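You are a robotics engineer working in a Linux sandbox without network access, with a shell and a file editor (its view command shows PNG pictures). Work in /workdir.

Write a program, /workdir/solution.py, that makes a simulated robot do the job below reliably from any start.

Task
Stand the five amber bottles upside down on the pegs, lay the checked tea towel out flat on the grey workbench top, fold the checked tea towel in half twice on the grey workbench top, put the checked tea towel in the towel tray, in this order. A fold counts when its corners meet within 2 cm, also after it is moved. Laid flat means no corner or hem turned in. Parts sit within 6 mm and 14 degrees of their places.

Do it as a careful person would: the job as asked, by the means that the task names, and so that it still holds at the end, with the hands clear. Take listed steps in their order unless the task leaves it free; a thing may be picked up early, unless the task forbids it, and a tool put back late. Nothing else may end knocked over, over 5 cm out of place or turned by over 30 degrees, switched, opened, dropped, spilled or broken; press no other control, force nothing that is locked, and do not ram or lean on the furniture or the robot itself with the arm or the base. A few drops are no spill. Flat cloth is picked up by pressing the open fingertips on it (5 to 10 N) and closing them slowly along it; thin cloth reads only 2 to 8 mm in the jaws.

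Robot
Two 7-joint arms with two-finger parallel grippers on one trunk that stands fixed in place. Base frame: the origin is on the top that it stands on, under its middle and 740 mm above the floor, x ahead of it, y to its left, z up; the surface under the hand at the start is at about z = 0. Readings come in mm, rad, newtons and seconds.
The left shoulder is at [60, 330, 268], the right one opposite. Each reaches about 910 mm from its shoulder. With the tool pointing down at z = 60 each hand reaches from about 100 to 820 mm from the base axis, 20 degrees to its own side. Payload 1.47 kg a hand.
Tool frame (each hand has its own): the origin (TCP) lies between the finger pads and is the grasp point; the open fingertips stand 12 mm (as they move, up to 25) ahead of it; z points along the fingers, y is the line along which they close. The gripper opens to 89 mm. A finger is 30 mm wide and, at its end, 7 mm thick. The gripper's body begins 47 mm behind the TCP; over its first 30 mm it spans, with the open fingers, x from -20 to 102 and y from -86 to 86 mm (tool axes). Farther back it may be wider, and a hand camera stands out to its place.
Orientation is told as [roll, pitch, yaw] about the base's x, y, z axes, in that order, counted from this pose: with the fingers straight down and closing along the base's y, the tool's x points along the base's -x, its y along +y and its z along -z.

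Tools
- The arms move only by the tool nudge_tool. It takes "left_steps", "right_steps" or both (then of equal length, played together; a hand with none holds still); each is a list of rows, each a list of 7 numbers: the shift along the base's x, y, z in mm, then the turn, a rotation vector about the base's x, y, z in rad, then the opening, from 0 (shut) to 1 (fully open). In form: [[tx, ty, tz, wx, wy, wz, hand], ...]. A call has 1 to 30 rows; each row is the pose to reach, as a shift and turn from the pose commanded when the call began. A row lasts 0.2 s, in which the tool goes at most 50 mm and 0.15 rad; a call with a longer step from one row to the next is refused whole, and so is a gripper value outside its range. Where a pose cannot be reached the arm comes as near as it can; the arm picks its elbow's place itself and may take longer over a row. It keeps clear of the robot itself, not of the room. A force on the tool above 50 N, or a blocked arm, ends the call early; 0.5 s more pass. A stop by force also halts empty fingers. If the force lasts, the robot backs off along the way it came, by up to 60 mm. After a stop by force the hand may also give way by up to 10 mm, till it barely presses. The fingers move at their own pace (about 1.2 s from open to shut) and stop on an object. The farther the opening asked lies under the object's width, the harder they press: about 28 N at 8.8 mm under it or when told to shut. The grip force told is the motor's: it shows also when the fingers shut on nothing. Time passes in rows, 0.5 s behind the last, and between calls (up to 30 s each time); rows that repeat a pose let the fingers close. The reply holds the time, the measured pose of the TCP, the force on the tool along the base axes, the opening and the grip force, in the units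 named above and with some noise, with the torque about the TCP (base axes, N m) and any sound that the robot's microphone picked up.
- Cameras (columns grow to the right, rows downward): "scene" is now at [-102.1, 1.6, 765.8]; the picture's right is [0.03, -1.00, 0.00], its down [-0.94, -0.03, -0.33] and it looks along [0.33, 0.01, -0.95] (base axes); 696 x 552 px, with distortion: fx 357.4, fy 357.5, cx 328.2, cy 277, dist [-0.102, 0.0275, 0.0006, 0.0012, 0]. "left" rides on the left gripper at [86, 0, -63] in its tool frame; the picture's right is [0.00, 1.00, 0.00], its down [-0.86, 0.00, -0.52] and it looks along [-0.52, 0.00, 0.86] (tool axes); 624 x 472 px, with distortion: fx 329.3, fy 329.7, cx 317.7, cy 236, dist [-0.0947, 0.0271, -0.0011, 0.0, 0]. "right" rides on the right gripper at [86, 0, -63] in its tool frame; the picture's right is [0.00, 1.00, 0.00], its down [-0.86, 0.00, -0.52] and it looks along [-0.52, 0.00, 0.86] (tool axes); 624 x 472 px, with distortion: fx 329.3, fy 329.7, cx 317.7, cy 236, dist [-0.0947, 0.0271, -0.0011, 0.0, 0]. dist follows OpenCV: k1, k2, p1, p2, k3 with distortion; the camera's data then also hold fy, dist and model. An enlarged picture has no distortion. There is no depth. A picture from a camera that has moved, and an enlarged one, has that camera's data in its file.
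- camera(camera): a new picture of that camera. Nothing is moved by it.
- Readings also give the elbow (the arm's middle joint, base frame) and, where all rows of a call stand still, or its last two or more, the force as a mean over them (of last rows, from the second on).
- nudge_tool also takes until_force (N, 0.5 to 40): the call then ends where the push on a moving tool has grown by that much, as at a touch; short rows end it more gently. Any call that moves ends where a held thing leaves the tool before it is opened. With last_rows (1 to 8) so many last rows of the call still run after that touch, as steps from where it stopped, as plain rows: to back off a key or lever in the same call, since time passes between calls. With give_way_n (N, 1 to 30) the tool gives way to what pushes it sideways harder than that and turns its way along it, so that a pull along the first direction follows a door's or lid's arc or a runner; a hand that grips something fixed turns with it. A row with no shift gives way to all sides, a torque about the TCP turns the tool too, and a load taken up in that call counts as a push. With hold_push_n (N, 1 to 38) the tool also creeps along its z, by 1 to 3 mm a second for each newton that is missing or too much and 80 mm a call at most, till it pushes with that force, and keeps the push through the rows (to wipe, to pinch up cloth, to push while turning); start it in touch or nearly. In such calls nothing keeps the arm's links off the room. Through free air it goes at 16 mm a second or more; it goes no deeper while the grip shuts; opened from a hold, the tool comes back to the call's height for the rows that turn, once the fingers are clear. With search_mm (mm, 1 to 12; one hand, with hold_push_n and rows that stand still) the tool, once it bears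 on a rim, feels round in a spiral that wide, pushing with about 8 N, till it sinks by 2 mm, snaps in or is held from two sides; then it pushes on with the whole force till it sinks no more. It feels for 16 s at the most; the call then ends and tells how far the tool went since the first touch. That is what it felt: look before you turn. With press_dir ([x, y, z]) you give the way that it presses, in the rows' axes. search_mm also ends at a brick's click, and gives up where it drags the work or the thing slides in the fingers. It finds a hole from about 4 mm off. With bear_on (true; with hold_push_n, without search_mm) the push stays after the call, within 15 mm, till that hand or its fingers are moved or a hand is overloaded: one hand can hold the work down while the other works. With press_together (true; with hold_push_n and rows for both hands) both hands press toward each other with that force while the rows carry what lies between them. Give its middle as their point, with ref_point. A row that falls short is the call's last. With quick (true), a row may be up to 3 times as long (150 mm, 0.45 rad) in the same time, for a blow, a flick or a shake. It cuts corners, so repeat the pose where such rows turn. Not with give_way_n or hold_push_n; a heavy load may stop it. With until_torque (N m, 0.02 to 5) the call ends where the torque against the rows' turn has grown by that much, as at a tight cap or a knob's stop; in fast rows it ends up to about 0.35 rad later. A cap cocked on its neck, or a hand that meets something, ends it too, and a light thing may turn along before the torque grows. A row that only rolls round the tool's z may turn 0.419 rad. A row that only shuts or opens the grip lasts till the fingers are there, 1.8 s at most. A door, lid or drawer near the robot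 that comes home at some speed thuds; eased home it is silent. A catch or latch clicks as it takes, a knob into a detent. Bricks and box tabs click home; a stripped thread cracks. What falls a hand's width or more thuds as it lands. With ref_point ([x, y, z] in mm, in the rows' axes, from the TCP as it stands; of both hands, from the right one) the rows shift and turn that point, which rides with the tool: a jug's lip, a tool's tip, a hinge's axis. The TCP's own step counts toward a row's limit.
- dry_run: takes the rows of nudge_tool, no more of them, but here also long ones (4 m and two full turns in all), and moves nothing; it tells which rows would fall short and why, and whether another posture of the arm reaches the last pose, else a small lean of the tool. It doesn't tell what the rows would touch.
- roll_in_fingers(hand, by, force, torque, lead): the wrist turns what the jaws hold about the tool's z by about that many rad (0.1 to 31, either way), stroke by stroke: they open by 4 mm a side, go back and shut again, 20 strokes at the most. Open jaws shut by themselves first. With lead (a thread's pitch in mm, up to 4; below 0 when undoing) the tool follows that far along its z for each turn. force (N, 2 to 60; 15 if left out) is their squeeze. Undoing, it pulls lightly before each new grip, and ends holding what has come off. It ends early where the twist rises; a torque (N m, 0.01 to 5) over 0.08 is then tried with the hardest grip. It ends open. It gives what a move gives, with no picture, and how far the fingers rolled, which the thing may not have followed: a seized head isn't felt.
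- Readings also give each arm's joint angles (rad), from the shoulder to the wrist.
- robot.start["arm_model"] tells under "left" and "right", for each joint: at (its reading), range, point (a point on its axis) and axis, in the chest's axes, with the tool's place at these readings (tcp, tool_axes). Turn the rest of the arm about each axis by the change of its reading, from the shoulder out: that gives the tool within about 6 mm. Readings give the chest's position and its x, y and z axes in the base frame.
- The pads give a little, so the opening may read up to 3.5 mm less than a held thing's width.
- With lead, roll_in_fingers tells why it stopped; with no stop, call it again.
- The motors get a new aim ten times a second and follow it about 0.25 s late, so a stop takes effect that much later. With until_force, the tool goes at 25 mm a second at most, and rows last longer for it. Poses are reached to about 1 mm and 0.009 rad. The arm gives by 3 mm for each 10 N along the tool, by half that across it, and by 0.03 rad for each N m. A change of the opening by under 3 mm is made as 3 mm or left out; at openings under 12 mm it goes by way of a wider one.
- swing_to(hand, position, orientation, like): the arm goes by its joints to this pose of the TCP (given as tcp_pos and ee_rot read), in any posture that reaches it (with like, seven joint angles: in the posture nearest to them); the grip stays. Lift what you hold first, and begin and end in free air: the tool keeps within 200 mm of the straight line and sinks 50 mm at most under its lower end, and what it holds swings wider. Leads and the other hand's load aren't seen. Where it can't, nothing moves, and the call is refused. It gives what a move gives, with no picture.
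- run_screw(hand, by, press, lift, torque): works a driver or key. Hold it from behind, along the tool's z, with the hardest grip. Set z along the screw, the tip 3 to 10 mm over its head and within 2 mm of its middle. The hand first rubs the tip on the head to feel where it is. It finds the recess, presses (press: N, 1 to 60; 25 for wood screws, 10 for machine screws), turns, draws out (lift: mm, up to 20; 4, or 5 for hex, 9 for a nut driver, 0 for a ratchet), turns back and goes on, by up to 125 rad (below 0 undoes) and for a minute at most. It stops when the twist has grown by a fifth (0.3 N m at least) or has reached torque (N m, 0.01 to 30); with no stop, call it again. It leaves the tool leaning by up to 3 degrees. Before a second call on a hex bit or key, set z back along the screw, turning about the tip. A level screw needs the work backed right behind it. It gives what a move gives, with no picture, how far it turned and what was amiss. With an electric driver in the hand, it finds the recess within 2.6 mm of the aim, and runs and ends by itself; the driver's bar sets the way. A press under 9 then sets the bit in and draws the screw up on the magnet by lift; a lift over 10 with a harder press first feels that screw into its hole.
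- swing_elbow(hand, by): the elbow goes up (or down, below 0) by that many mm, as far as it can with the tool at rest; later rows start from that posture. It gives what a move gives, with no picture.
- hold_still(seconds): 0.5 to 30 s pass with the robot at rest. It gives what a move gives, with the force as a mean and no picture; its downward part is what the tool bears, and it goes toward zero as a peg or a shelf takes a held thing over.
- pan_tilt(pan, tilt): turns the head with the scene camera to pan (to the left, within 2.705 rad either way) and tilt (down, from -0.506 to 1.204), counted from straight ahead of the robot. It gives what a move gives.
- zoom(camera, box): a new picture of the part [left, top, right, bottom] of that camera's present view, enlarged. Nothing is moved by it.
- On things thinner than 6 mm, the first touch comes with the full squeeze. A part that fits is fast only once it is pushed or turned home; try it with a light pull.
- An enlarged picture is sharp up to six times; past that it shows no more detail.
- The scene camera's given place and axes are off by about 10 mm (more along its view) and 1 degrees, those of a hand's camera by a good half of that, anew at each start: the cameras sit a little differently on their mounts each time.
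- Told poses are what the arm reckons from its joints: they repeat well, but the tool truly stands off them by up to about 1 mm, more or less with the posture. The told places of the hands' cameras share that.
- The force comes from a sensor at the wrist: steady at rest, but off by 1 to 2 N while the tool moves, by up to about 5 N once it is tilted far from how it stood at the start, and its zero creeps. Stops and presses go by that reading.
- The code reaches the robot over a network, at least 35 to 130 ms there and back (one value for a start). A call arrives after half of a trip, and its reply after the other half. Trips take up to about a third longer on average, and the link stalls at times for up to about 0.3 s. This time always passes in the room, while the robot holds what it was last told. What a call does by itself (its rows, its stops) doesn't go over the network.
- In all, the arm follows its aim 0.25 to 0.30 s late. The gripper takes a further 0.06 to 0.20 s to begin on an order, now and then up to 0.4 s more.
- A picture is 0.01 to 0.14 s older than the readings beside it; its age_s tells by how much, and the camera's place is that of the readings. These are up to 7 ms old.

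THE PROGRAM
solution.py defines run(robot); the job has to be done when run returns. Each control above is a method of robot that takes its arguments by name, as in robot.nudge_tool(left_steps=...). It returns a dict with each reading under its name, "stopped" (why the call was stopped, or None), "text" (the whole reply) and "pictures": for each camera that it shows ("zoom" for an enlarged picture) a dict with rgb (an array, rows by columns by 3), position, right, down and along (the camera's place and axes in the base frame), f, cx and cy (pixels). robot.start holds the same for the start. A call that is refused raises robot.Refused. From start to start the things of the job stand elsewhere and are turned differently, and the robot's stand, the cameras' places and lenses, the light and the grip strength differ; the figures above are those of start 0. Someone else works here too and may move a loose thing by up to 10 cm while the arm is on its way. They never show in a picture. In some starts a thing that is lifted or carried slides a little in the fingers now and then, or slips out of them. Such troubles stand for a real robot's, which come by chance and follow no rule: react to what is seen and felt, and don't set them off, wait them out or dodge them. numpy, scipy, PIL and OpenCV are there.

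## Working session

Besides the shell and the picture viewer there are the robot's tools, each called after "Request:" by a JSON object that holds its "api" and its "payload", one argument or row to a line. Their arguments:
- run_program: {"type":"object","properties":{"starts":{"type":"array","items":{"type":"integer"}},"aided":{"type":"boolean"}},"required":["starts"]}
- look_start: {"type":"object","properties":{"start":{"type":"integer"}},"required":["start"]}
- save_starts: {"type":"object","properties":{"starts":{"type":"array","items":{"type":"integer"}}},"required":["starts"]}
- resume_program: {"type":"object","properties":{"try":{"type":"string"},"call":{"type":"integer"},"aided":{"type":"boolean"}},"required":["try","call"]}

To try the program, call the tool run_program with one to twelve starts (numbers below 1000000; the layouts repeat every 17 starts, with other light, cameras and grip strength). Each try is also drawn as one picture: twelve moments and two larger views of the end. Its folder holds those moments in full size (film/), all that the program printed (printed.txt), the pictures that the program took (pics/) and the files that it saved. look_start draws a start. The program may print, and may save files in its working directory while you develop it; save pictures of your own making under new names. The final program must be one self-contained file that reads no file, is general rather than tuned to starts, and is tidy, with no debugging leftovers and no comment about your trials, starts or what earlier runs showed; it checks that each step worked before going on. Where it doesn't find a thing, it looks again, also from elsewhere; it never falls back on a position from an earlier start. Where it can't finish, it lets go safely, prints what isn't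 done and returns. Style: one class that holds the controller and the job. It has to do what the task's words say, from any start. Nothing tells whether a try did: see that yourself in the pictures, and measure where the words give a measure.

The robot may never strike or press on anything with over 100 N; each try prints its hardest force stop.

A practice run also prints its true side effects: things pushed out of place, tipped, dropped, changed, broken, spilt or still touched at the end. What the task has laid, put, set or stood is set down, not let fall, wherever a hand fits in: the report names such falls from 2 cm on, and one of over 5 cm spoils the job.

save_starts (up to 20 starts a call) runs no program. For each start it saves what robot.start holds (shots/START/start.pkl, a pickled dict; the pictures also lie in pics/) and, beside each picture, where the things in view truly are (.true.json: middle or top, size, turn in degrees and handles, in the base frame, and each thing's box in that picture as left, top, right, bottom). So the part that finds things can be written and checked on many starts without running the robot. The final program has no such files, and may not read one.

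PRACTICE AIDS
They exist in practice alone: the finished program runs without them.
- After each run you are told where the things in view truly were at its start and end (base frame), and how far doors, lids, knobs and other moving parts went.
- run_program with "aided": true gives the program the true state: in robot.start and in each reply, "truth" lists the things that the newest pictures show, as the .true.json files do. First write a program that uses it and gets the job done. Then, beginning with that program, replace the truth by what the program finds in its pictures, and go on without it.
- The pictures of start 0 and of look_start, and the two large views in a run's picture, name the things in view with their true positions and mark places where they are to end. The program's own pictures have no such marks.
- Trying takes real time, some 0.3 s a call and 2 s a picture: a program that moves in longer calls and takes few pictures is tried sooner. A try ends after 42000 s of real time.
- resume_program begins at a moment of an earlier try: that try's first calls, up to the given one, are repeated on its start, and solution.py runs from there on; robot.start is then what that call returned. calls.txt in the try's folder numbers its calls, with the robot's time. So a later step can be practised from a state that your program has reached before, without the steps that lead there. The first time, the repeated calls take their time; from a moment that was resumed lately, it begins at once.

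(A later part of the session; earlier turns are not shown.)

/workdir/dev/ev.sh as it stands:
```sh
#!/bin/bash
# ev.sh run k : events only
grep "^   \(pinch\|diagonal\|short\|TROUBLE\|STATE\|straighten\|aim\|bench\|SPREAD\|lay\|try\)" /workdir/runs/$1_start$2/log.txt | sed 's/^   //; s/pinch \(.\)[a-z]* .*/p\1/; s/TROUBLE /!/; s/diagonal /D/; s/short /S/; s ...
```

Request:
{"api": "run_program", "payload": {
  "starts": [51,52,53,54,55,57,59,61,62,63,64,66],
  "aided": true
}}

```text
start 51: the program ran to its end; ended at 820 s after 400 calls; force stops 1, the hardest at 121 N; side effects: towel tray was pushed out of place; tea towel is still touched; picture: runs/029_start51/film.png
truly, at the start (base frame, mm): draining rack middle [277.0, -320.0, 52.0], turned -101.0 degrees; amber bottle middle [452.0, -396.0, 27.0], turned 91.0 degrees; amber bottle middle [451.0, -341.0, 27.0], turned 91.0 degrees; amber bottle middle [450.0, -289.0, 27.0], turned 91.0 degrees; amber bottle middle [449.0, -237.0, 27.0], turned 91.0 degrees; amber bottle middle [448.0, -188.0, 27.0], turned 91.0 degrees; checked tea towel middle [263.0, 110.0, 23.0], its own corners [[270.0, -31.0, 1.0], [325.0, 90.0, 2.0], [213.0, 196.0, 16.0], [191.0, 89.0, 1.0]], 26% lying open; grey workbench top top [123.0, 28.0, 0.0], turned 90.0 degrees; towel tray top [328.0, 337.0, 4.0], turned 106.0 degrees; rinsing board middle [376.0, -292.0, 8.0], turned 91.0 degrees; towel tray middle [328.0, 337.0, 13.0], turned 106.0 degrees
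truly, at the end (base frame, mm): draining rack middle [277.0, -320.0, 52.0], turned -101.0 degrees; amber bottle middle [296.0, -218.0, 85.0], turned 116.0 degrees; amber bottle middle [287.0, -270.0, 85.0], turned 116.0 degrees; amber bottle middle [276.0, -321.0, 85.0], turned 116.0 degrees; amber bottle middle [266.0, -371.0, 85.0], turned 124.0 degrees; amber bottle middle [255.0, -420.0, 85.0], turned 45.0 degrees; checked tea towel middle [178.0, 62.0, 286.0], its own corners [[154.0, 217.0, 139.0], [167.0, -145.0, 319.0], [239.0, -77.0, 167.0], [195.0, 285.0, 343.0]], 20% lying open; grey workbench top top [123.0, 28.0, 0.0], turned 90.0 degrees; towel tray top [328.0, 391.0, 4.0], turned 90.0 degrees; towel tray middle [328.0, 391.0, 13.0], turned 90.0 degrees; rinsing board middle [376.0, -292.0, 8.0], turned 91.0 degrees
trying again, as the corners of a short side were not caught
trying again, as a pose was out of reach
le "solution.py", line 1197, in park
    self.swing(hand, pose)
    ~~~~~~~~~~^^^^^^^^^^^^
  File "solution.py", line 670, in swing
    self.call("swing_to", **goal)
    ~~~~~~~~~^^^^^^^^^^^^^^^^^^^^
  File "solution.py", line 1759, in _dev_call
    if t - BEGAN > 60 * MINUTES: raise TimeoutError('dev limit')
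                                 ^^^^^^^^^^^^^^^^^^^^^^^^^^^^^^^
TimeoutError: dev limit

start 52: the program ran to its end; ended at 845 s after 411 calls; force stops 0; side effects: towel tray was pushed out of place; tea towel is still touched; picture: runs/029_start52/film.png
truly, at the start (base frame, mm): draining rack middle [242.0, -357.0, 49.0], turned -90.0 degrees; amber bottle middle [463.0, -487.0, 27.0], turned 91.0 degrees; amber bottle middle [462.0, -432.0, 27.0], turned 91.0 degrees; amber bottle middle [461.0, -380.0, 27.0], turned 91.0 degrees; amber bottle middle [460.0, -328.0, 27.0], turned 91.0 degrees; amber bottle middle [459.0, -279.0, 27.0], turned 91.0 degrees; checked tea towel middle [263.0, 8.0, 21.0], its own corners [[270.0, -131.0, 1.0], [324.0, -11.0, 2.0], [210.0, 95.0, 1.0], [187.0, -40.0, 6.0]], 25% lying open; grey workbench top top [123.0, -72.0, 0.0], turned 90.0 degrees; towel tray top [302.0, 237.0, 4.0], turned 82.0 degrees; rinsing board middle [387.0, -383.0, 8.0], turned 91.0 degrees
truly, at the end (base frame, mm): draining rack middle [242.0, -357.0, 49.0], turned -90.0 degrees; amber bottle middle [230.0, -461.0, 81.0], turned 42.0 degrees; amber bottle middle [230.0, -407.0, 81.0], turned 56.0 degrees; amber bottle middle [230.0, -356.0, 81.0], turned 56.0 degrees; amber bottle middle [229.0, -302.0, 81.0], turned 45.0 degrees; amber bottle middle [228.0, -254.0, 82.0], turned 95.0 degrees; checked tea towel middle [443.0, 25.0, 28.0], its own corners [[299.0, 124.0, 1.0], [422.0, -205.0, 72.0], [397.0, -78.0, 1.0], [480.0, 239.0, 97.0]], 43% lying open; grey workbench top top [123.0, -72.0, 0.0], turned 90.0 degrees; towel tray top [301.0, 317.0, 4.0], turned 90.0 degrees; rinsing board middle [387.0, -383.0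, 8.0], turned 91.0 degrees; towel tray middle [301.0, 317.0, 13.0], turned 90.0 degrees
trying again, as the corners of a short side were not caught
^^^^^^^^^^^^^^^^
  File "solution.py", line 563, in rows
    stopped = self.call("nudge_tool", **steps, **(options or {}))["stopped"]
              ~~~~~~~~~^^^^^^^^^^^^^^^^^^^^^^^^^^^^^^^^^^^^^^^^^^
  File "solution.py", line 1759, in _dev_call
    if t - BEGAN > 60 * MINUTES: raise TimeoutError('dev limit')
                                 ^^^^^^^^^^^^^^^^^^^^^^^^^^^^^^^
TimeoutError: dev limit

start 53: the program ran to its end; ended at 830 s after 452 calls; force stops 0; side effects: none; picture: runs/029_start53/film.png
truly, at the start (base frame, mm): draining rack middle [308.0, -229.0, 52.0], turned -98.0 degrees; amber bottle middle [415.0, -406.0, 27.0], turned 82.0 degrees; amber bottle middle [423.0, -351.0, 27.0], turned 82.0 degrees; amber bottle middle [431.0, -300.0, 27.0], turned 82.0 degrees; amber bottle middle [438.0, -248.0, 27.0], turned 82.0 degrees; amber bottle middle [445.0, -200.0, 27.0], turned 82.0 degrees; checked tea towel middle [261.0, 110.0, 19.0], its own corners [[270.0, -32.0, 1.0], [325.0, 89.0, 2.0], [211.0, 198.0, 1.0], [190.0, 63.0, 1.0]], 27% lying open; grey workbench top top [123.0, 28.0, 0.0], turned 90.0 degrees; towel tray top [348.0, 373.0, 4.0], turned 94.0 degrees; rinsing board middle [357.0, -290.0, 8.0], turned 82.0 degrees; towel tray middle [348.0, 373.0, 13.0], turned 94.0 degrees
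truly, at the end (base frame, mm): draining rack middle [308.0, -229.0, 52.0], turned -98.0 degrees; amber bottle middle [293.0, -333.0, 85.0], turned 55.0 degrees; amber bottle middle [300.0, -280.0, 85.0], turned 65.0 degrees; amber bottle middle [307.0, -230.0, 85.0], turned 55.0 degrees; amber bottle middle [316.0, -179.0, 85.0], turned 72.0 degrees; amber bottle middle [322.0, -125.0, 85.0], turned 106.0 degrees; checked tea towel middle [393.0, 377.0, 8.0], its own corners [[314.0, 487.0, 7.0], [324.0, 481.0, 5.0], [337.0, 494.0, 8.0], [313.0, 488.0, 11.0]], 27% lying open; grey workbench top top [123.0, 28.0, 0.0], turned 90.0 degrees; towel tray top [346.0, 374.0, 4.0], turned 90.0 degrees; towel tray middle [346.0, 374.0, 13.0], turned 90.0 degrees; rinsing board middle [357.0, -290.0, 8.0], turned 82.0 degrees
trying again, as stopped in row 3 (right hand): the held thing left the tool; the commanded pose is now the measured one

start 54: the program ran to its end; ended at 848 s after 440 calls; force stops 0; side effects: none; picture: runs/029_start54/film.png
truly, at the start (base frame, mm): draining rack middle [264.0, -240.0, 52.0], turned 164.0 degrees; amber bottle middle [453.0, -377.0, 27.0], turned 87.0 degrees; amber bottle middle [456.0, -322.0, 27.0], turned 87.0 degrees; amber bottle middle [459.0, -270.0, 27.0], turned 87.0 degrees; amber bottle middle [462.0, -218.0, 27.0], turned 87.0 degrees; amber bottle middle [465.0, -169.0, 27.0], turned 87.0 degrees; checked tea towel middle [261.0, 110.0, 19.0], its own corners [[270.0, -32.0, 1.0], [325.0, 89.0, 2.0], [210.0, 199.0, 1.0], [190.0, 66.0, 1.0]], 27% lying open; grey workbench top top [123.0, 28.0, 0.0], turned 90.0 degrees; towel tray top [324.0, 399.0, 4.0], turned 91.0 degrees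; rinsing board middle [385.0, -267.0, 8.0], turned 87.0 degrees; towel tray middle [324.0, 399.0, 13.0], turned 91.0 degrees
truly, at the end (base frame, mm): draining rack middle [264.0, -240.0, 51.0], turned 164.0 degrees; amber bottle middle [164.0, -211.0, 85.0], turned 125.0 degrees; amber bottle middle [214.0, -227.0, 85.0], turned 126.0 degrees; amber bottle middle [263.0, -241.0, 85.0], turned 124.0 degrees; amber bottle middle [315.0, -255.0, 85.0], turned 114.0 degrees; amber bottle middle [363.0, -269.0, 85.0], turned 92.0 degrees; checked tea towel middle [375.0, 421.0, 8.0], its own corners [[293.0, 525.0, 12.0], [324.0, 526.0, 10.0], [297.0, 530.0, 7.0], [310.0, 503.0, 15.0]], 27% lying open; grey workbench top top [123.0, 28.0, 0.0], turned 90.0 degrees; towel tray top [325.0, 420.0, 4.0], turned 90.0 degrees; rinsing board middle [385.0, -267.0, 8.0], turned 87.0 degrees; towel tray middle [325.0, 420.0, 13.0], turned 90.0 degrees

start 55: the program ran to its end; ended at 874 s after 416 calls; force stops 0; side effects: towel tray was pushed out of place; tea towel is still touched; picture: runs/029_start55/film.png
truly, at the start (base frame, mm): draining rack middle [242.0, -185.0, 52.0], turned -79.0 degrees; amber bottle middle [372.0, -376.0, 27.0], turned 81.0 degrees; amber bottle middle [381.0, -322.0, 27.0], turned 81.0 degrees; amber bottle middle [389.0, -270.0, 27.0], turned 81.0 degrees; amber bottle middle [398.0, -219.0, 27.0], turned 81.0 degrees; amber bottle middle [405.0, -171.0, 27.0], turned 81.0 degrees; checked tea towel middle [261.0, 110.0, 19.0], its own corners [[270.0, -32.0, 1.0], [325.0, 89.0, 2.0], [211.0, 198.0, 1.0], [188.0, 65.0, 2.0]], 27% lying open; grey workbench top top [123.0, 28.0, 0.0], turned 90.0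 degrees; towel tray top [313.0, 382.0, 4.0], turned 101.0 degrees; rinsing board middle [316.0, -260.0, 8.0], turned 81.0 degrees; towel tray middle [313.0, 382.0, 13.0], turned 101.0 degrees
truly, at the end (base frame, mm): draining rack middle [239.0, -187.0, 52.0], turned -82.0 degrees; amber bottle middle [253.0, -290.0, 85.0], turned 144.0 degrees; amber bottle middle [245.0, -240.0, 85.0], turned 130.0 degrees; amber bottle middle [239.0, -188.0, 85.0], turned 107.0 degrees; amber bottle middle [232.0, -135.0, 85.0], turned 76.0 degrees; amber bottle middle [225.0, -84.0, 85.0], turned 178.0 degrees; checked tea towel middle [347.0, 119.0, 8.0], its own corners [[430.0, -29.0, 13.0], [299.0, -46.0, 49.0], [290.0, 268.0, 68.0], [436.0, 278.0, 6.0]], 36% lying open; grey workbench top top [123.0, 28.0, 0.0], turned 90.0 degrees; towel tray top [313.0, 492.0, 4.0], turned 90.0 degrees; rinsing board middle [316.0, -260.0, 8.0], turned 81.0 degrees; towel tray middle [313.0, 492.0, 13.0], turned 90.0 degrees
trying again, as a pose was out of reach
trying again, as a pose was out of reach
^^^^^^^^^^^^^^^^
  File "solution.py", line 563, in rows
    stopped = self.call("nudge_tool", **steps, **(options or {}))["stopped"]
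              ~~~~~~~~~^^^^^^^^^^^^^^^^^^^^^^^^^^^^^^^^^^^^^^^^^^
  File "solution.py", line 1759, in _dev_call
    if t - BEGAN > 60 * MINUTES: raise TimeoutError('dev limit')
                                 ^^^^^^^^^^^^^^^^^^^^^^^^^^^^^^^
TimeoutError: dev limit

start 57: the program ran to its end; ended at 932 s after 480 calls; force stops 0; side effects: towel tray was pushed out of place; tea towel is still touched; picture: runs/029_start57/film.png
truly, at the start (base frame, mm): draining rack middle [248.0, -208.0, 52.0], turned 81.0 degrees; amber bottle middle [425.0, -388.0, 27.0], turned 88.0 degrees; amber bottle middle [427.0, -333.0, 27.0], turned 88.0 degrees; amber bottle middle [429.0, -281.0, 27.0], turned 88.0 degrees; amber bottle middle [431.0, -229.0, 27.0], turned 88.0 degrees; amber bottle middle [433.0, -180.0, 27.0], turned 88.0 degrees; checked tea towel middle [265.0, 106.0, 23.0], its own corners [[269.0, -32.0, 1.0], [325.0, 91.0, 2.0], [207.0, 201.0, 16.0], [185.0, 74.0, 1.0]], 22% lying open; grey workbench top top [123.0, 28.0, 0.0], turned 90.0 degrees; towel tray top [311.0, 337.0, 4.0], turned 99.0 degrees; rinsing board middle [355.0, -279.0, 8.0], turned 88.0 degrees; towel tray middle [311.0, 337.0, 13.0], turned 99.0 degrees
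truly, at the end (base frame, mm): draining rack middle [248.0, -208.0, 52.0], turned 81.0 degrees; amber bottle middle [232.0, -312.0, 85.0], turned 60.0 degrees; amber bottle middle [240.0, -261.0, 85.0], turned 141.0 degrees; amber bottle middle [247.0, -209.0, 85.0], turned 139.0 degrees; amber bottle middle [257.0, -157.0, 85.0], turned 138.0 degrees; amber bottle middle [264.0, -105.0, 85.0], turned 128.0 degrees; checked tea towel middle [542.0, -12.0, 23.0], its own corners [[487.0, 73.0, 21.0], [436.0, 19.0, 2.0], [546.0, 80.0, -22.0], [517.0, 99.0, 5.0]], 16% lying open; grey workbench top top [123.0, 28.0, 0.0], turned 90.0 degrees; towel tray top [312.0, 464.0, 4.0], turned 90.0 degrees; rinsing board middle [355.0, -280.0, 8.0], turned 88.0 degrees; towel tray middle [312.0, 464.0, 13.0], turned 90.0 degrees
trying again, as no trailing corner was caught
trying again, as no trailing corner was caught
trying again, as no trailing corner was caught
le "solution.py", line 1197, in park
    self.swing(hand, pose)
    ~~~~~~~~~~^^^^^^^^^^^^
  File "solution.py", line 670, in swing
    self.call("swing_to", **goal)
    ~~~~~~~~~^^^^^^^^^^^^^^^^^^^^
  File "solution.py", line 1759, in _dev_call
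    if t - BEGAN > 60 * MINUTES: raise TimeoutError('dev limit')
                                 ^^^^^^^^^^^^^^^^^^^^^^^^^^^^^^^
TimeoutError: dev limit

start 59: the program ran to its end; ended at 794 s after 421 calls; force stops 0; side effects: none; picture: runs/029_start59/film.png
truly, at the start (base frame, mm): draining rack middle [240.0, -384.0, 50.0], turned -96.0 degrees; amber bottle middle [453.0, -493.0, 27.0], turned 91.0 degrees; amber bottle middle [452.0, -438.0, 27.0], turned 91.0 degrees; amber bottle middle [451.0, -386.0, 27.0], turned 91.0 degrees; amber bottle middle [450.0, -334.0, 27.0], turned 91.0 degrees; amber bottle middle [449.0, -285.0, 27.0], turned 91.0 degrees; checked tea towel middle [261.0, 10.0, 19.0], its own corners [[270.0, -132.0, 1.0], [325.0, -11.0, 2.0], [210.0, 99.0, 1.0], [189.0, -34.0, 1.0]], 27% lying open; grey workbench top top [123.0, -72.0, 0.0], turned 90.0 degrees; towel tray top [307.0, 286.0, 4.0], turned 85.0 degrees; painted t-shirt middle [160.0, -656.0, 32.0], its own corners (two of the hem, then the upper outer ends) [[239.0, -652.0, 1.0], [167.0, -660.0, 1.0], [111.0, -558.0, 1.0], [215.0, -733.0, 1.0]], the middle of its top edge [76.0, -634.0, 5.0], 21% lying open; rinsing board middle [377.0, -389.0, 8.0], turned 91.0 degrees
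truly, at the end (base frame, mm): draining rack middle [239.0, -384.0, 50.0], turned -96.0 degrees; amber bottle middle [220.0, -487.0, 81.0], turned 36.0 degrees; amber bottle middle [222.0, -435.0, 82.0], turned 136.0 degrees; amber bottle middle [230.0, -386.0, 83.0], turned 116.0 degrees; amber bottle middle [236.0, -334.0, 84.0], turned 133.0 degrees; amber bottle middle [241.0, -282.0, 85.0], turned 118.0 degrees; checked tea towel middle [348.0, 302.0, 8.0], its own corners [[282.0, 412.0, 5.0], [269.0, 408.0, 5.0], [271.0, 414.0, 12.0], [296.0, 412.0, 23.0]], 27% lying open; grey workbench top top [123.0, -72.0, 0.0], turned 90.0 degrees; towel tray top [303.0, 296.0, 4.0], turned 90.0 degrees; rinsing board middle [377.0, -389.0, 8.0], turned 91.0 degrees; towel tray middle [303.0, 296.0, 13.0], turned 90.0 degrees

start 61: the program ran to its end; ended at 837 s after 413 calls; force stops 0; side effects: towel tray was pushed out of place; tea towel is still touched; picture: runs/029_start61/film.png
truly, at the start (base frame, mm): draining rack middle [226.0, -207.0, 52.0], turned -173.0 degrees; amber bottle middle [418.0, -381.0, 27.0], turned 87.0 degrees; amber bottle middle [421.0, -326.0, 27.0], turned 87.0 degrees; amber bottle middle [423.0, -274.0, 27.0], turned 87.0 degrees; amber bottle middle [426.0, -222.0, 27.0], turned 87.0 degrees; amber bottle middle [428.0, -173.0, 27.0], turned 87.0 degrees; checked tea towel middle [263.0, 109.0, 22.0], its own corners [[271.0, -31.0, 1.0], [325.0, 91.0, 2.0], [214.0, 199.0, 14.0], [201.0, 62.0, 1.0]], 26% lying open; grey workbench top top [123.0, 28.0, 0.0], turned 90.0 degrees; towel tray top [340.0, 331.0, 4.0], turned 102.0 degrees; rinsing board middle [349.0, -272.0, 8.0], turned 87.0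 degrees; towel tray middle [340.0, 331.0, 13.0], turned 102.0 degrees
truly, at the end (base frame, mm): draining rack middle [223.0, -207.0, 51.0], turned -173.0 degrees; amber bottle middle [118.0, -218.0, 78.0], turned 135.0 degrees; amber bottle middle [162.0, -212.0, 82.0], turned 149.0 degrees; amber bottle middle [214.0, -208.0, 85.0], turned 155.0 degrees; amber bottle middle [271.0, -203.0, 88.0], turned 160.0 degrees; amber bottle middle [323.0, -195.0, 92.0], turned 106.0 degrees; checked tea towel middle [456.0, 53.0, 15.0], its own corners [[417.0, 159.0, 1.0], [487.0, -149.0, 68.0], [278.0, -21.0, 19.0], [411.0, 260.0, 27.0]], 48% lying open; grey workbench top top [123.0, 28.0, 0.0], turned 90.0 degrees; towel tray top [340.0, 414.0, 4.0], turned 90.0 degrees; rinsing board middle [349.0, -272.0, 8.0], turned 87.0 degrees; towel tray middle [340.0, 414.0, 13.0], turned 90.0 degrees
trying again, as the corners of a short side were not caught
^^^^^^^^^^^^^^^^
  File "solution.py", line 563, in rows
    stopped = self.call("nudge_tool", **steps, **(options or {}))["stopped"]
              ~~~~~~~~~^^^^^^^^^^^^^^^^^^^^^^^^^^^^^^^^^^^^^^^^^^
  File "solution.py", line 1759, in _dev_call
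    if t - BEGAN > 60 * MINUTES: raise TimeoutError('dev limit')
                                 ^^^^^^^^^^^^^^^^^^^^^^^^^^^^^^^
TimeoutError: dev limit

start 62: the program ran to its end; ended at 902 s after 475 calls; force stops 0; side effects: towel tray was pushed out of place; tea towel is still touched; picture: runs/029_start62/film.png
truly, at the start (base frame, mm): draining rack middle [240.0, -349.0, 52.0], turned 56.0 degrees; amber bottle middle [411.0, -487.0, 27.0], turned 78.0 degrees; amber bottle middle [422.0, -433.0, 27.0], turned 78.0 degrees; amber bottle middle [432.0, -382.0, 27.0], turned 78.0 degrees; amber bottle middle [443.0, -332.0, 27.0], turned 78.0 degrees; amber bottle middle [453.0, -284.0, 27.0], turned 78.0 degrees; checked tea towel middle [261.0, 10.0, 19.0], its own corners [[270.0, -132.0, 1.0], [325.0, -11.0, 2.0], [210.0, 98.0, 1.0], [189.0, -33.0, 1.0]], 27% lying open; grey workbench top top [123.0, -72.0, 0.0], turned 90.0 degrees; towel tray top [309.0, 267.0, 4.0], turned 91.0 degrees; painted t-shirt middle [160.0, -656.0, 32.0], its own corners (two of the hem, then the upper outer ends) [[239.0, -652.0, 1.0], [167.0, -660.0, 1.0], [111.0, -558.0, 1.0], [215.0, -733.0, 1.0]], the middle of its top edge [76.0, -634.0, 5.0], 21% lying open; towel tray middle [309.0, 267.0, 13.0], turned 91.0 degrees; rinsing board middle [360.0, -369.0, 8.0], turned 78.0 degrees
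truly, at the end (base frame, mm): draining rack middle [240.0, -348.0, 52.0], turned 56.0 degrees; amber bottle middle [299.0, -262.0, 85.0], turned 123.0 degrees; amber bottle middle [268.0, -304.0, 85.0], turned 35.0 degrees; amber bottle middle [238.0, -347.0, 85.0], turned 33.0 degrees; amber bottle middle [209.0, -389.0, 85.0], turned 39.0 degrees; amber bottle middle [180.0, -432.0, 85.0], turned 14.0 degrees; checked tea towel middle [585.0, -197.0, 209.0], its own corners [[584.0, -176.0, 285.0], [577.0, -125.0, 277.0], [573.0, -162.0, 260.0], [593.0, -191.0, 259.0]], 11% lying open; grey workbench top top [123.0, -72.0, 0.0], turned 90.0 degrees; towel tray top [309.0, 334.0, 4.0], turned 90.0 degrees; rinsing board middle [360.0, -369.0, 8.0], turned 78.0 degrees; painted t-shirt middle [160.0, -656.0, 32.0], its own corners (two of the hem, then the upper outer ends) [[239.0, -652.0, 1.0], [167.0, -660.0, 1.0], [111.0, -558.0, 1.0], [215.0, -733.0, 1.0]], the middle of its top edge [76.0, -634.0, 5.0], 21% lying open
trying again, as the towel slipped out
trying again, as a pose was out of reach
trying again, as no trailing corner was caught
trying again, as a pose was out of reach
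le "solution.py", line 1197, in park
    self.swing(hand, pose)
    ~~~~~~~~~~^^^^^^^^^^^^
  File "solution.py", line 670, in swing
    self.call("swing_to", **goal)
    ~~~~~~~~~^^^^^^^^^^^^^^^^^^^^
  File "solution.py", line 1759, in _dev_call
    if t - BEGAN > 60 * MINUTES: raise TimeoutError('dev limit')
                                 ^^^^^^^^^^^^^^^^^^^^^^^^^^^^^^^
TimeoutError: dev limit

start 63: the program ran to its end; ended at 608 s after 340 calls; force stops 0; side effects: none; picture: runs/029_start63/film.png
truly, at the start (base frame, mm): draining rack middle [369.0, -359.0, 52.0], turned -86.0 degrees; amber bottle middle [464.0, -373.0, 27.0], turned 94.0 degrees; amber bottle middle [460.0, -318.0, 27.0], turned 94.0 degrees; amber bottle middle [457.0, -266.0, 27.0], turned 94.0 degrees; amber bottle middle [453.0, -214.0, 27.0], turned 94.0 degrees; amber bottle middle [450.0, -165.0, 27.0], turned 94.0 degrees; checked tea towel middle [261.0, 110.0, 19.0], its own corners [[270.0, -32.0, 1.0], [325.0, 89.0, 2.0], [210.0, 199.0, 1.0], [190.0, 66.0, 1.0]], 27% lying open; grey workbench top top [123.0, 28.0, 0.0], turned 90.0 degrees; towel tray top [354.0, 383.0, 4.0], turned 95.0 degrees; rinsing board middle [383.0, -272.0, 8.0], turned 94.0 degrees; towel tray middle [354.0, 383.0, 13.0], turned 95.0 degrees
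truly, at the end (base frame, mm): draining rack middle [369.0, -359.0, 52.0], turned -86.0 degrees; amber bottle middle [375.0, -463.0, 85.0], turned 56.0 degrees; amber bottle middle [374.0, -410.0, 85.0], turned 133.0 degrees; amber bottle middle [371.0, -359.0, 85.0], turned 135.0 degrees; amber bottle middle [367.0, -307.0, 85.0], turned 148.0 degrees; amber bottle middle [363.0, -254.0, 85.0], turned 132.0 degrees; checked tea towel middle [405.0, 386.0, 8.0], its own corners [[315.0, 482.0, 5.0], [312.0, 482.0, 6.0], [312.0, 484.0, 8.0], [342.0, 495.0, 17.0]], 27% lying open; grey workbench top top [123.0, 28.0, 0.0], turned 90.0 degrees; towel tray top [355.0, 384.0, 4.0], turned 95.0 degrees; rinsing board middle [383.0, -272.0, 8.0], turned 94.0 degrees; towel tray middle [355.0, 384.0, 13.0], turned 95.0 degrees

start 64: the program ran to its end; ended at 891 s after 483 calls; force stops 0; side effects: none; picture: runs/029_start64/film.png
truly, at the start (base frame, mm): draining rack middle [227.0, -244.0, 52.0], turned -95.0 degrees; amber bottle middle [379.0, -404.0, 27.0], turned 82.0 degrees; amber bottle middle [386.0, -350.0, 27.0], turned 82.0 degrees; amber bottle middle [393.0, -298.0, 27.0], turned 82.0 degrees; amber bottle middle [401.0, -247.0, 27.0], turned 82.0 degrees; amber bottle middle [408.0, -198.0, 27.0], turned 82.0 degrees; checked tea towel middle [261.0, 110.0, 19.0], its own corners [[270.0, -32.0, 1.0], [325.0, 89.0, 2.0], [210.0, 199.0, 1.0], [189.0, 67.0, 1.0]], 27% lying open; grey workbench top top [123.0, 28.0, 0.0], turned 90.0 degrees; towel tray top [345.0, 426.0, 4.0], turned 91.0 degrees; rinsing board middle [320.0, -289.0, 8.0], turned 82.0 degrees; towel tray middle [345.0, 426.0, 13.0], turned 91.0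 degrees
truly, at the end (base frame, mm): draining rack middle [227.0, -244.0, 52.0], turned -95.0 degrees; amber bottle middle [235.0, -140.0, 85.0], turned 119.0 degrees; amber bottle middle [231.0, -193.0, 85.0], turned 127.0 degrees; amber bottle middle [226.0, -245.0, 85.0], turned 128.0 degrees; amber bottle middle [222.0, -297.0, 85.0], turned 124.0 degrees; amber bottle middle [218.0, -346.0, 85.0], turned 30.0 degrees; checked tea towel middle [394.0, 432.0, 7.0], its own corners [[318.0, 546.0, 7.0], [349.0, 523.0, 5.0], [338.0, 546.0, 9.0], [314.0, 544.0, 7.0]], 27% lying open; grey workbench top top [123.0, 28.0, 0.0], turned 90.0 degrees; towel tray top [344.0, 426.0, 4.0], turned 91.0 degrees; towel tray middle [344.0, 426.0, 13.0], turned 91.0 degrees; rinsing board middle [320.0, -289.0, 8.0], turned 82.0 degrees

start 66: the program ran to its end; ended at 831 s after 393 calls; force stops 0; side effects: towel tray was pushed out of place; tea towel is still touched; picture: runs/029_start66/film.png
truly, at the start (base frame, mm): draining rack middle [237.0, -182.0, 52.0], turned 78.0 degrees; amber bottle middle [440.0, -367.0, 27.0], turned 100.0 degrees; amber bottle middle [431.0, -312.0, 27.0], turned 100.0 degrees; amber bottle middle [422.0, -261.0, 27.0], turned 100.0 degrees; amber bottle middle [414.0, -210.0, 27.0], turned 100.0 degrees; amber bottle middle [405.0, -162.0, 27.0], turned 100.0 degrees; checked tea towel middle [261.0, 110.0, 19.0], its own corners [[270.0, -32.0, 1.0], [325.0, 89.0, 2.0], [210.0, 199.0, 1.0], [189.0, 67.0, 1.0]], 27% lying open; grey workbench top top [123.0, 28.0, 0.0], turned 90.0 degrees; towel tray top [361.0, 438.0, 4.0], turned 88.0 degrees; rinsing board middle [350.0, -275.0, 8.0], turned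 100.0 degrees; towel tray middle [361.0, 438.0, 13.0], turned 88.0 degrees
truly, at the end (base frame, mm): draining rack middle [237.0, -182.0, 52.0], turned 78.0 degrees; amber bottle middle [214.0, -284.0, 85.0], turned 96.0 degrees; amber bottle middle [225.0, -234.0, 85.0], turned 143.0 degrees; amber bottle middle [238.0, -182.0, 85.0], turned 131.0 degrees; amber bottle middle [247.0, -132.0, 85.0], turned 144.0 degrees; amber bottle middle [260.0, -81.0, 85.0], turned 130.0 degrees; checked tea towel middle [400.0, 145.0, 18.0], its own corners [[477.0, 343.0, 77.0], [465.0, -40.0, 77.0], [281.0, -54.0, 56.0], [260.0, 346.0, 10.0]], 74% lying open; grey workbench top top [123.0, 28.0, 0.0], turned 90.0 degrees; towel tray top [360.0, 494.0, 4.0], turned 90.0 degrees; towel tray middle [360.0, 494.0, 13.0], turned 90.0 degrees; rinsing board middle [350.0, -275.0, 8.0], turned 100.0 degrees
trying again, as the corners of a short side were not caught
^^^^^^^^^^^^^^^^
  File "solution.py", line 563, in rows
    stopped = self.call("nudge_tool", **steps, **(options or {}))["stopped"]
              ~~~~~~~~~^^^^^^^^^^^^^^^^^^^^^^^^^^^^^^^^^^^^^^^^^^
  File "solution.py", line 1759, in _dev_call
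    if t - BEGAN > 60 * MINUTES: raise TimeoutError('dev limit')
                                 ^^^^^^^^^^^^^^^^^^^^^^^^^^^^^^^
TimeoutError: dev limit
```

```bash
cd /workdir; cp -r src dev/src_029; for k in 51 52 53 54 55 57 59 61 62 63 64 66; do echo "== $k"; dev/ev.sh 029 $k 40; done
```

```text
== 51
bench 536.6 -144.0 38 pr pl D438 lay [(2.3, 'right', 176)] pl pr D455 lay [] pl D386 lay [] pr D390 lay [] pl D450 lay [(2.8, 'right', 162)] pl D347 pr D393 lay [] pl D381 lay [] !the corners of a Sside were not caught =0 pr pl !a pose was out of reach =0 pr pl D439 lay [] pr D425 lay [] pl D424 
== 52
bench 533.6 -218.46 -36 pr pl D398 lay [] pr D382 lay [(1.3, 'right', 201)] pl pr D472 lay [] pl D406 lay [(1.6, 'left', 186)] pr pl D457 lay [(2.4, 'right', 195)] pl pr D407 lay [] pl D376 lay [] pr D422 lay [] !the corners of a Sside were not caught =0 pr pl D401 lay [(2.1, 'right', 185)] pl pr D469 lay [(2.1, 'left', 170)] pr pl D496 lay [(1.2, 'left', 231)] 
== 53
bench 533.6 -90.44 100 pr pl D422 lay [] pr D481 lay [(1.5, 'right', 192)] pl pr D519 lay [(0.4, 'right', 261)] pl S225 =1 =1 =1 =1 =2 aim [260.0, 263.12] [21.38, 9.03] 0 =3 !stopped in row 3 (right hand): the held =4 aim [335.0, 329.0] [15.83, 13.83] 13 =5 =6 
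== 54
bench 535.6 -115.0 67 pr pl D352 pr D390 lay [(0.3, 'left', 281), (1.5, 'left', 2 pr S296 =0 pr pl D447 lay [(2.4, 'left', 160)] pr D454 lay [(2.4, 'right', 181)] pl pr D493 lay [] pl D498 lay [(2.5, 'left', 239)] pr pr S231 =1 =2 aim [263.4, 255.97] [16.1, 21.22] -5 =3 =4 aim [336.0, 332.03] [14.56, 15.65] 7 =5 =6 
== 55
bench 536.6 -44.57 111 pr pl D437 lay [(1.6, 'left', 203), (2.7, 'right',  pr D422 lay [(1.1, 'left', 208)] pr pl D477 lay [] pr D390 lay [(2.5, 'right', 183)] pl pr D439 lay [(0.4, 'right', 232)] pl S236 =1 !a pose was out of reach =0 pr pl D312 pr D415 lay [(1.6, 'right', 209)] pl pr D476 lay [(0.7, 'right', 252)] pl S248 =1 !a pose was out of reach 
== 57
bench 536.6 -70.19 111 pr pl D418 lay [] pr D472 lay [(0.5, 'right', 241)] pl S248 =0 pr pl D459 lay [(1.7, 'left', 215), (0.1, 'right',  pl S229 =1 =2 aim [253.96, 256.0] [16.65, 18.59] -0 =3 =4 aim [339.0, 331.0] [17.07, 13.09] 11 =5 =0 pl !no trailing corner was caught =0 pr !no trailing corner was caught =0 pr !no trailing corner was caught 
== 59
bench 530.6 -240.0 -58 pr pl D402 lay [(0.3, 'left', 229)] pr S252 =0 pr pl D487 lay [] pr D468 lay [] pl D457 lay [(0.3, 'left', 246)] pr S257 =1 =2 aim [253.81, 250.71] [14.23, 15.74] 3 =3 =4 aim [334.02, 334.19] [13.86, 14.76] -4 =5 =6 
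== 61
bench 536.6 -121.0 61 pr pl D440 lay [] pr D495 lay [(2.0, 'left', 184), (1.8, 'right',  pl pr D429 lay [(0.5, 'right', 303)] pl D450 lay [(1.8, 'left', 205), (1.2, 'right',  pl D461 lay [] pr D436 lay [(1.2, 'left', 213)] pr S176 pl D466 lay [] pr D471 lay [] !the corners of a Sside were not caught =0 pr pl D395 lay [] pr D445 lay [(2.2, 'right', 190)] pl pr D502 lay [(2.2, 'right', 232)] 
== 62
bench 537.6 -202.0 -20 pr pl D388 lay [(1.5, 'left', 195)] pr pl D448 lay [(2.3, 'right', 180)] pl pr D470 lay [(2.2, 'left', 220), (0.6, 'right',  pl S256 =1 =2 aim [257.0, 255.0] [13.45, 11.08] 5 =3 =4 aim [336.91, 333.0] [11.12, 14.41] 3 =5 !the towel slipped out =0 pr pl pl !a pose was out of reach =0 pr pl !no trailing corner was caught =0 pr pl pl pl !a pose was out of reach 
== 63
bench 537.6 -120.0 62 pr pl D462 lay [(0.5, 'left', 243)] pr S255 =1 =2 aim [262.0, 260.95] [15.27, 16.64] -0 =3 =4 aim [338.0, 334.0] [14.98, 13.95] 5 =5 =6 
== 64
bench 532.6 -105.52 76 pr pl D418 lay [] pr D491 lay [(0.3, 'right', 248)] pl S252 =1 =2 aim [252.0, 250.0] [14.84, 16.65] 4 =3 =4 aim [332.13, 324.97] [15.29, 13.81] 13 =5 =0 pl pr D398 lay [(1.2, 'right', 240)] pl S262 =1 =2 aim [261.23, 261.0] [14.39, 13.55] -0 =3 =4 aim [337.71, 324.99] [15.39, 14.79] 13 =5 =6 
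== 66
bench 536.6 -41.57 111 pr pl D453 lay [(1.5, 'left', 196)] pr D488 lay [(2.2, 'left', 198)] pr pr pr pr D504 lay [(1.1, 'left', 207)] pr pl D439 lay [] pr D434 lay [(2.9, 'right', 191)] pl pr D503 lay [] pl D478 lay [] pr D475 lay [] !the corners of a Sside were not caught =0 pr pl D363 pr D412 
```

```bash
cd /workdir; for k in 53 54 57 59 62 63 64; do echo "== $k"; awk '/STATE 2/{p=1} p' runs/029_start$k/log.txt | grep "^   \(T \|P \|STATE\|aim\|regrip\|TROUBLE\)" | sed 's/, /,/g' | awk '/STATE 0/{print; exit} {print}' | grep -v "^   P above" | awk '$0!=prev{print} {prev=$0}' | cut -c1-150 | head -34; done > /tmp/o.txt; head -105 /tmp/o.txt
```

```text
== 53
   STATE 2
   T [[546,-46,-8],[96,-46,1],[94,262,12],[549,267,1]] 1.0 spread 550.6
   T [[550,-45,-13],[105,-49,1],[96,256,12],[549,268,0]] 0.99 spread 545.6
   P gripped [[541,-44,44],[106,-48,1],[102,262,13],[537,269,47]] [528,250,30] 1.9 [528,-21,29] 10.6
   T [[562,-43,250],[260,-35,1],[262,270,13],[557,268,253]] 0.67 spread 494.1
   aim [260.0,263.12] [21.38,9.03] 0.72
   P over [[272,-44,33],[260,-35,1],[262,270,13],[287,268,37]] [285,249,17] 1.9 [275,-20,16] 10.6
   T [[262,-39,27],[260,-36,1],[259,272,3],[254,270,5]] 0.49 spread 311.9
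   STATE 3
   P turned [[214,216,17],[214,212,1],[527,215,2],[526,220,5]] [498,101,-7] 80.9 [247,101,-7] 79.0
   TROUBLE stopped in row 3 (right hand): the held thing left the tool; the commanded pose is now the measured one
   T [[214,215,17],[214,213,1],[527,215,2],[526,220,5]] 0.51 spread 313.4
   STATE 4
   T [[233,223,17],[233,221,1],[548,214,3],[547,218,5]] 0.5 spread 315.4
   P gripped [[242,225,17],[239,221,1],[536,214,41],[538,217,48]] [529,183,31] 2.7 [530,18,35] 2.3
   T [[342,224,18],[339,221,1],[558,214,156],[557,217,163]] 0.36 spread 271.6
   aim [335.0,329.0] [15.83,13.83] 13.83
   P over [[334,228,5],[333,223,1],[354,227,29],[351,230,35]] [355,196,18] 2.7 [346,32,22] 2.7
   T [[335,229,2],[334,223,1],[339,229,5],[329,233,3]] 0.26 spread 11.4
   STATE 5
   T [[335,229,2],[334,223,1],[339,229,5],[329,233,3]] 0.26 spread 11.4
   T [[391,227,2],[390,222,1],[396,229,5],[386,231,3]] 0.26 spread 10.4
   P gripped [[397,228,3],[396,222,1],[417,234,5],[394,232,6]] [528,193,31] 6.1 [529,29,35] 4.2
   P hang3 [[247,485,38],[274,475,48],[243,496,71],[238,490,41]] [251,453,187] 6.1 [249,291,191] 4.2
   P down [[314,487,7],[325,481,5],[337,494,8],[313,488,11]] [453,452,24] 6.1 [453,289,27] 4.2
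   T [[314,487,7],[324,481,5],[337,494,8],[313,488,11]] 0.27 spread 24.9
   STATE 6
== 54
   STATE 2
   T [[546,229,9],[106,213,11],[96,-93,1],[548,-78,-5]] 1.0 spread 553.4
   P gripped [[537,231,44],[108,213,11],[97,-92,1],[530,-74,30]] [529,209,30] 1.9 [529,-57,30] 1.9
   T [[559,230,254],[274,217,11],[256,-86,1],[559,-73,238]] 0.66 spread 505.6
   aim [263.4,255.97] [16.1,21.22] -5.75
   P over [[284,224,33],[275,217,11],[251,-86,1],[282,-78,16]] [283,202,16] 1.9 [281,-62,15] 1.9
   T [[267,224,15],[274,217,9],[251,-86,1],[278,-77,13]] 0.51 spread 310.7
   STATE 3
   P turned [[527,181,14],[520,174,9],[215,184,1],[225,158,13]] [500,67,-7] 80.6 [247,68,-7] 80.6
   T [[527,180,14],[519,174,8],[215,184,1],[225,158,13]] 0.5 spread 312.3
   STATE 4
   T [[542,179,14],[535,173,8],[231,189,1],[241,162,13]] 0.52 spread 311.4
   P gripped [[533,181,48],[527,180,36],[234,189,1],[245,162,14]] [530,149,32] 2.3 [531,-16,35] 2.3
   T [[554,180,162],[553,179,148],[338,190,1],[348,163,14]] 0.36 spread 269.6
   aim [336.0,332.03] [14.56,15.65] 7.5
   P over [[346,189,31],[351,186,19],[330,190,2],[343,164,13]] [354,156,19] 2.3 [350,-7,21] 2.3
   T [[331,189,7],[344,185,8],[331,190,2],[342,166,6]] 0.26 spread 26.7
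   STATE 5
   T [[331,189,7],[344,185,8],[331,190,2],[342,166,6]] 0.26 spread 26.7
   T [[392,189,6],[406,185,8],[393,190,2],[404,166,6]] 0.26 spread 26.7
   P gripped [[396,185,10],[428,186,6],[396,188,2],[409,164,7]] [531,158,31] 3.4 [532,-9,34] 11.0
   P hang3 [[212,527,42],[211,526,78],[215,529,37],[212,509,52]] [230,499,187] 3.4 [229,336,190] 11.0
   P down [[293,525,13],[324,526,10],[297,530,7],[310,503,15]] [433,498,24] 3.4 [432,335,27] 11.0
   T [[293,525,12],[324,526,10],[297,530,7],[310,503,15]] 0.27 spread 31.1
   STATE 6
== 57
   STATE 2
   T [[545,-46,15],[93,-46,1],[94,266,1],[551,261,5]] 1.0 spread 551.4
   P gripped [[537,-52,42],[93,-46,1],[94,266,1],[534,265,35]] [530,240,29] 2.0 [531,-31,30] 2.0
   T [[560,-54,250],[256,-52,1],[253,258,1],[559,264,244]] 0.66 spread 503.6
   aim [253.96,256.0] [16.65,18.59] -0.91
   P over [[275,-54,29],[256,-52,1],[252,258,1],[275,263,23]] [275,239,16] 2.0 [278,-32,16] 2.0
   T [[260,-54,2],[256,-52,1],[251,258,1],[258,262,4]] 0.52 spread 316.0
   STATE 3
   P turned [[214,224,2],[216,227,1],[524,231,1],[528,224,5]] [498,112,-8] 80.8 [246,111,-7] 80.8
   T [[214,224,2],[216,227,1],[524,232,1],[529,224,4]] 0.51 spread 315.0
   STATE 4
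   T [[233,230,2],[235,234,1],[546,229,1],[550,221,4]] 0.51 spread 317.1
   P gripped [[242,233,3],[242,235,1],[541,228,39],[539,220,47]] [531,194,31] 2.7 [533,28,33] 2.4
   T [[344,237,3],[344,239,1],[563,227,159],[560,219,165]] 0.37 spread 271.9
   aim [339.0,331.0] [17.07,13.09] 11.84
   P over [[341,237,3],[340,239,1],[360,239,30],[356,231,34]] [360,205,17] 2.7 [346,42,22] 2.4
   T [[341,237,3],[341,239,1],[346,241,6],[332,233,4]] 0.26 spread 16.2
   STATE 5
   T [[341,237,3],[341,239,1],[346,241,6],[332,233,4]] 0.26 spread 16.2
   T [[396,235,3],[395,237,1],[402,240,6],[387,230,5]] 0.26 spread 18.1
   P gripped [[402,233,3],[401,235,1],[419,241,6],[395,230,5]] [531,203,32] 3.6 [533,37,35] 11.6
   P hang3 [[214,494,47],[216,491,40],[196,502,74],[196,490,44]] [219,461,186] 3.6 [217,297,191] 11.2
   P down [[287,495,7],[290,492,5],[308,502,9],[283,492,9]] [420,462,25] 3.6 [420,297,27] 11.2
   T [[287,495,7],[290,492,5],[308,502,9],[283,492,9]] 0.26 spread 26.9
   STATE 0
== 59
   STATE 2
   T [[94,-209,10],[540,-204,17],[547,102,7],[95,99,1]] 0.98 spread 549.5
   P gripped [[97,-207,10],[531,-209,42],[535,104,46],[100,101,1]] [525,90,28] 2.1 [524,-183,30] 2.1
   T [[250,-199,10],[554,-209,247],[554,103,254],[256,108,1]] 0.66 spread 499.8
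   aim [253.81,250.71] [14.23,15.74] 3.31
   P over [[250,-199,10],[270,-205,30],[268,106,36],[254,108,1]] [272,91,16] 2.1 [271,-180,17] 2.1
   T [[248,-199,2],[253,-205,1],[244,107,1],[254,108,1]] 0.5 spread 313.0
   STATE 3
   P turned [[207,54,2],[201,49,1],[513,59,1],[513,50,1]] [489,-58,-7] 81.3 [236,-58,-8] 81.3
   T [[207,54,1],[201,49,1],[513,59,1],[513,50,1]] 0.5 spread 312.2
   STATE 4
   T [[233,57,1],[230,53,1],[542,56,-1],[543,47,-1]] 0.5 spread 313.1
   P gripped [[238,54,1],[235,50,1],[530,57,46],[531,47,41]] [525,23,31] 2.7 [527,-141,33] 2.7
   T [[338,53,1],[335,50,1],[552,56,158],[555,46,155]] 0.36 spread 268.6
   aim [334.02,334.19] [13.86,14.76] -4.03
   P over [[337,53,1],[333,50,2],[345,53,32],[348,43,30]] [351,19,18] 2.7 [351,-143,21] 2.7
   T [[337,53,1],[334,50,2],[327,53,7],[335,42,15]] 0.27 spread 17.9
   STATE 5
   T [[337,53,1],[334,50,2],[327,53,7],[335,42,15]] 0.27 spread 17.9
   T [[396,52,1],[392,49,2],[385,51,7],[394,41,15]] 0.26 spread 17.9
   P gripped [[397,52,1],[393,49,2],[392,53,7],[417,52,15]] [525,20,31] 4.4 [527,-147,34] 4.4
   P hang3 [[200,409,41],[198,411,38],[186,415,44],[175,417,76]] [206,380,186] 4.4 [204,216,191] 4.0
   P down [[282,412,5],[269,408,5],[271,414,12],[297,412,23]] [408,377,24] 4.4 [406,213,27] 4.0
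   T [[282,412,5],[269,408,5],[271,414,12],[296,412,23]] 0.27 spread 32.7
```

```bash
cd /workdir; tail -n +106 /tmp/o.txt
```

```text
   STATE 6
== 62
   STATE 2
   T [[539,-182,12],[86,-177,1],[88,139,2],[546,129,10]] 0.99 spread 553.7
   P gripped [[534,-187,32],[91,-178,1],[92,138,2],[537,132,39]] [531,108,29] 2.0 [531,-160,28] 2.0
   T [[561,-185,244],[254,-177,1],[256,137,2],[561,131,251]] 0.68 spread 505.2
   aim [257.0,255.0] [13.45,11.08] 5.66
   P over [[270,-179,22],[255,-177,1],[255,137,2],[273,136,27]] [274,112,16] 1.6 [270,-153,16] 2.0
   T [[256,-179,7],[255,-178,1],[255,137,1],[259,137,4]] 0.51 spread 316.1
   STATE 3
   P turned [[212,93,8],[212,95,1],[528,99,1],[530,95,4]] [499,-21,-8] 80.7 [246,-19,-7] 80.3
   T [[212,92,7],[212,95,1],[528,99,1],[529,95,5]] 0.51 spread 317.0
   STATE 4
   T [[228,95,7],[228,98,1],[544,99,1],[543,95,4]] 0.51 spread 316.1
   P gripped [[233,95,7],[232,97,1],[539,100,33],[534,96,40]] [532,63,30] 2.3 [534,-103,33] 2.3
   T [[337,98,7],[337,101,1],[561,98,153],[556,94,156]] 0.38 spread 270.7
   aim [336.91,333.0] [11.12,14.41] 3.88
   P over [[335,99,6],[335,101,1],[351,101,25],[343,96,25]] [351,64,19] 2.7 [351,-96,22] 2.3
   T [[335,100,5],[335,102,1],[340,102,10],[330,98,6]] 0.26 spread 11.5
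   STATE 5
   T [[335,100,5],[335,102,1],[340,102,10],[330,98,6]] 0.26 spread 11.5
   T [[393,99,5],[393,101,1],[398,102,10],[389,98,6]] 0.26 spread 10.6
   P gripped [[395,95,5],[395,97,1],[410,101,10],[391,93,6]] [532,64,31] 11.3 [534,-101,35] 10.1
   regrip 0.15 0.0
   TROUBLE the towel slipped out
   T [[444,-37,2],[451,-27,1],[425,-9,10],[446,-43,4]] 0.18 spread 40.4
   STATE 0
== 63
   STATE 2
   T [[94,-87,1],[549,-85,8],[549,223,8],[96,226,1]] 1.0 spread 550.6
   P gripped [[95,-88,1],[539,-87,43],[538,228,42],[97,225,1]] [531,206,30] 2.0 [531,-64,29] 2.0
   T [[259,-86,1],[562,-86,252],[561,227,251],[261,224,1]] 0.68 spread 501.7
   aim [262.0,260.95] [15.27,16.64] -0.61
   P over [[259,-86,1],[278,-87,30],[281,226,29],[261,224,1]] [281,205,15] 2.0 [281,-64,16] 2.0
   T [[259,-86,1],[264,-88,3],[264,226,3],[261,224,1]] 0.51 spread 314.0
   STATE 3
   P turned [[218,177,1],[216,173,3],[530,173,4],[529,176,1]] [503,61,-6] 77.5 [250,62,-8] 81.3
   T [[218,177,1],[216,172,2],[530,174,3],[529,177,1]] 0.5 spread 314.0
   STATE 4
   T [[231,181,1],[231,177,3],[545,174,2],[543,176,-1]] 0.52 spread 314.1
   P gripped [[235,179,1],[235,175,3],[536,175,42],[540,175,28]] [532,144,31] 2.7 [534,-22,34] 2.4
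   T [[339,182,1],[339,177,3],[559,174,157],[568,175,147]] 0.37 spread 271.7
   aim [338.0,334.0] [14.98,13.95] 5.43
   P over [[334,182,1],[333,178,3],[352,178,29],[363,180,24]] [357,148,19] 2.7 [351,-15,22] 2.4
   T [[335,182,1],[334,178,3],[332,179,7],[345,181,15]] 0.26 spread 17.2
   STATE 5
   T [[335,182,1],[334,178,3],[332,179,7],[345,181,15]] 0.26 spread 17.2
   T [[396,181,1],[395,177,3],[393,178,6],[406,180,15]] 0.26 spread 17.2
   P gripped [[400,177,1],[399,172,3],[398,174,9],[416,176,14]] [532,146,32] 11.6 [535,-19,35] 10.5
   regrip 0.15 3.7
   P hang3 [[259,480,34],[257,478,35],[248,479,37],[226,483,70]] [256,454,187] 3.1 [270,292,191] 9.9
   P down [[315,482,5],[312,482,6],[312,484,8],[342,495,17]] [459,471,25] 3.1 [472,308,28] 9.9
   T [[315,482,5],[312,482,6],[312,484,8],[342,495,17]] 0.27 spread 34.5
   STATE 6
== 64
   STATE 2
   T [[540,-85,12],[91,-84,1],[92,231,1],[547,220,13]] 1.0 spread 548.3
   P gripped [[531,-87,40],[91,-84,1],[92,231,1],[534,226,44]] [527,203,31] 2.0 [526,-68,30] 2.0
   T [[555,-86,248],[251,-83,1],[251,228,1],[555,225,249]] 0.68 spread 502.0
   aim [252.0,250.0] [14.84,16.65] 4.52
   P over [[268,-82,27],[251,-83,1],[250,228,1],[271,229,29]] [270,206,16] 2.0 [271,-62,16] 2.0
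   T [[255,-84,2],[251,-83,1],[250,228,1],[253,229,2]] 0.51 spread 313.0
   STATE 3
   P turned [[206,183,3],[207,186,1],[519,193,1],[521,189,2]] [492,76,-7] 80.4 [240,77,-7] 79.6
   T [[207,184,3],[207,187,1],[519,193,1],[521,189,3]] 0.5 spread 314.0
   STATE 4
   T [[234,193,3],[233,195,1],[546,192,1],[547,188,2]] 0.52 spread 314.1
   P gripped [[238,197,3],[238,198,1],[538,193,39],[535,187,48]] [528,157,32] 2.8 [529,-9,33] 2.0
   T [[339,202,3],[338,203,1],[560,193,156],[556,187,162]] 0.37 spread 271.5
   aim [332.13,324.97] [15.29,13.81] 13.19
   P over [[329,200,3],[328,202,1],[349,206,31],[346,200,35]] [350,169,19] 2.8 [344,9,24] 2.0
   T [[329,200,3],[328,202,1],[331,208,5],[321,202,5]] 0.27 spread 11.7
   STATE 5
   T [[329,200,3],[328,202,1],[331,208,5],[321,202,5]] 0.27 spread 11.7
   T [[395,199,3],[394,200,1],[397,206,5],[387,200,5]] 0.27 spread 11.7
   P gripped [[397,195,3],[396,196,1],[405,203,6],[390,196,5]] [527,167,31] 11.6 [529,1,33] 4.8
   regrip 0.15 10.8
   regrip 0.8 11.2
   regrip 0.35 11.6
   P hang3 [[275,322,5],[242,520,34],[223,535,53],[250,324,5]] [246,503,187] 11.6 [249,339,190] 4.8
   P down [[276,350,5],[365,520,5],[319,534,18],[258,366,5]] [449,507,24] 11.6 [452,344,28] 4.8
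   T [[276,350,5],[365,520,5],[316,533,17],[257,367,5]] 0.28 spread 191.9
   STATE 0
```

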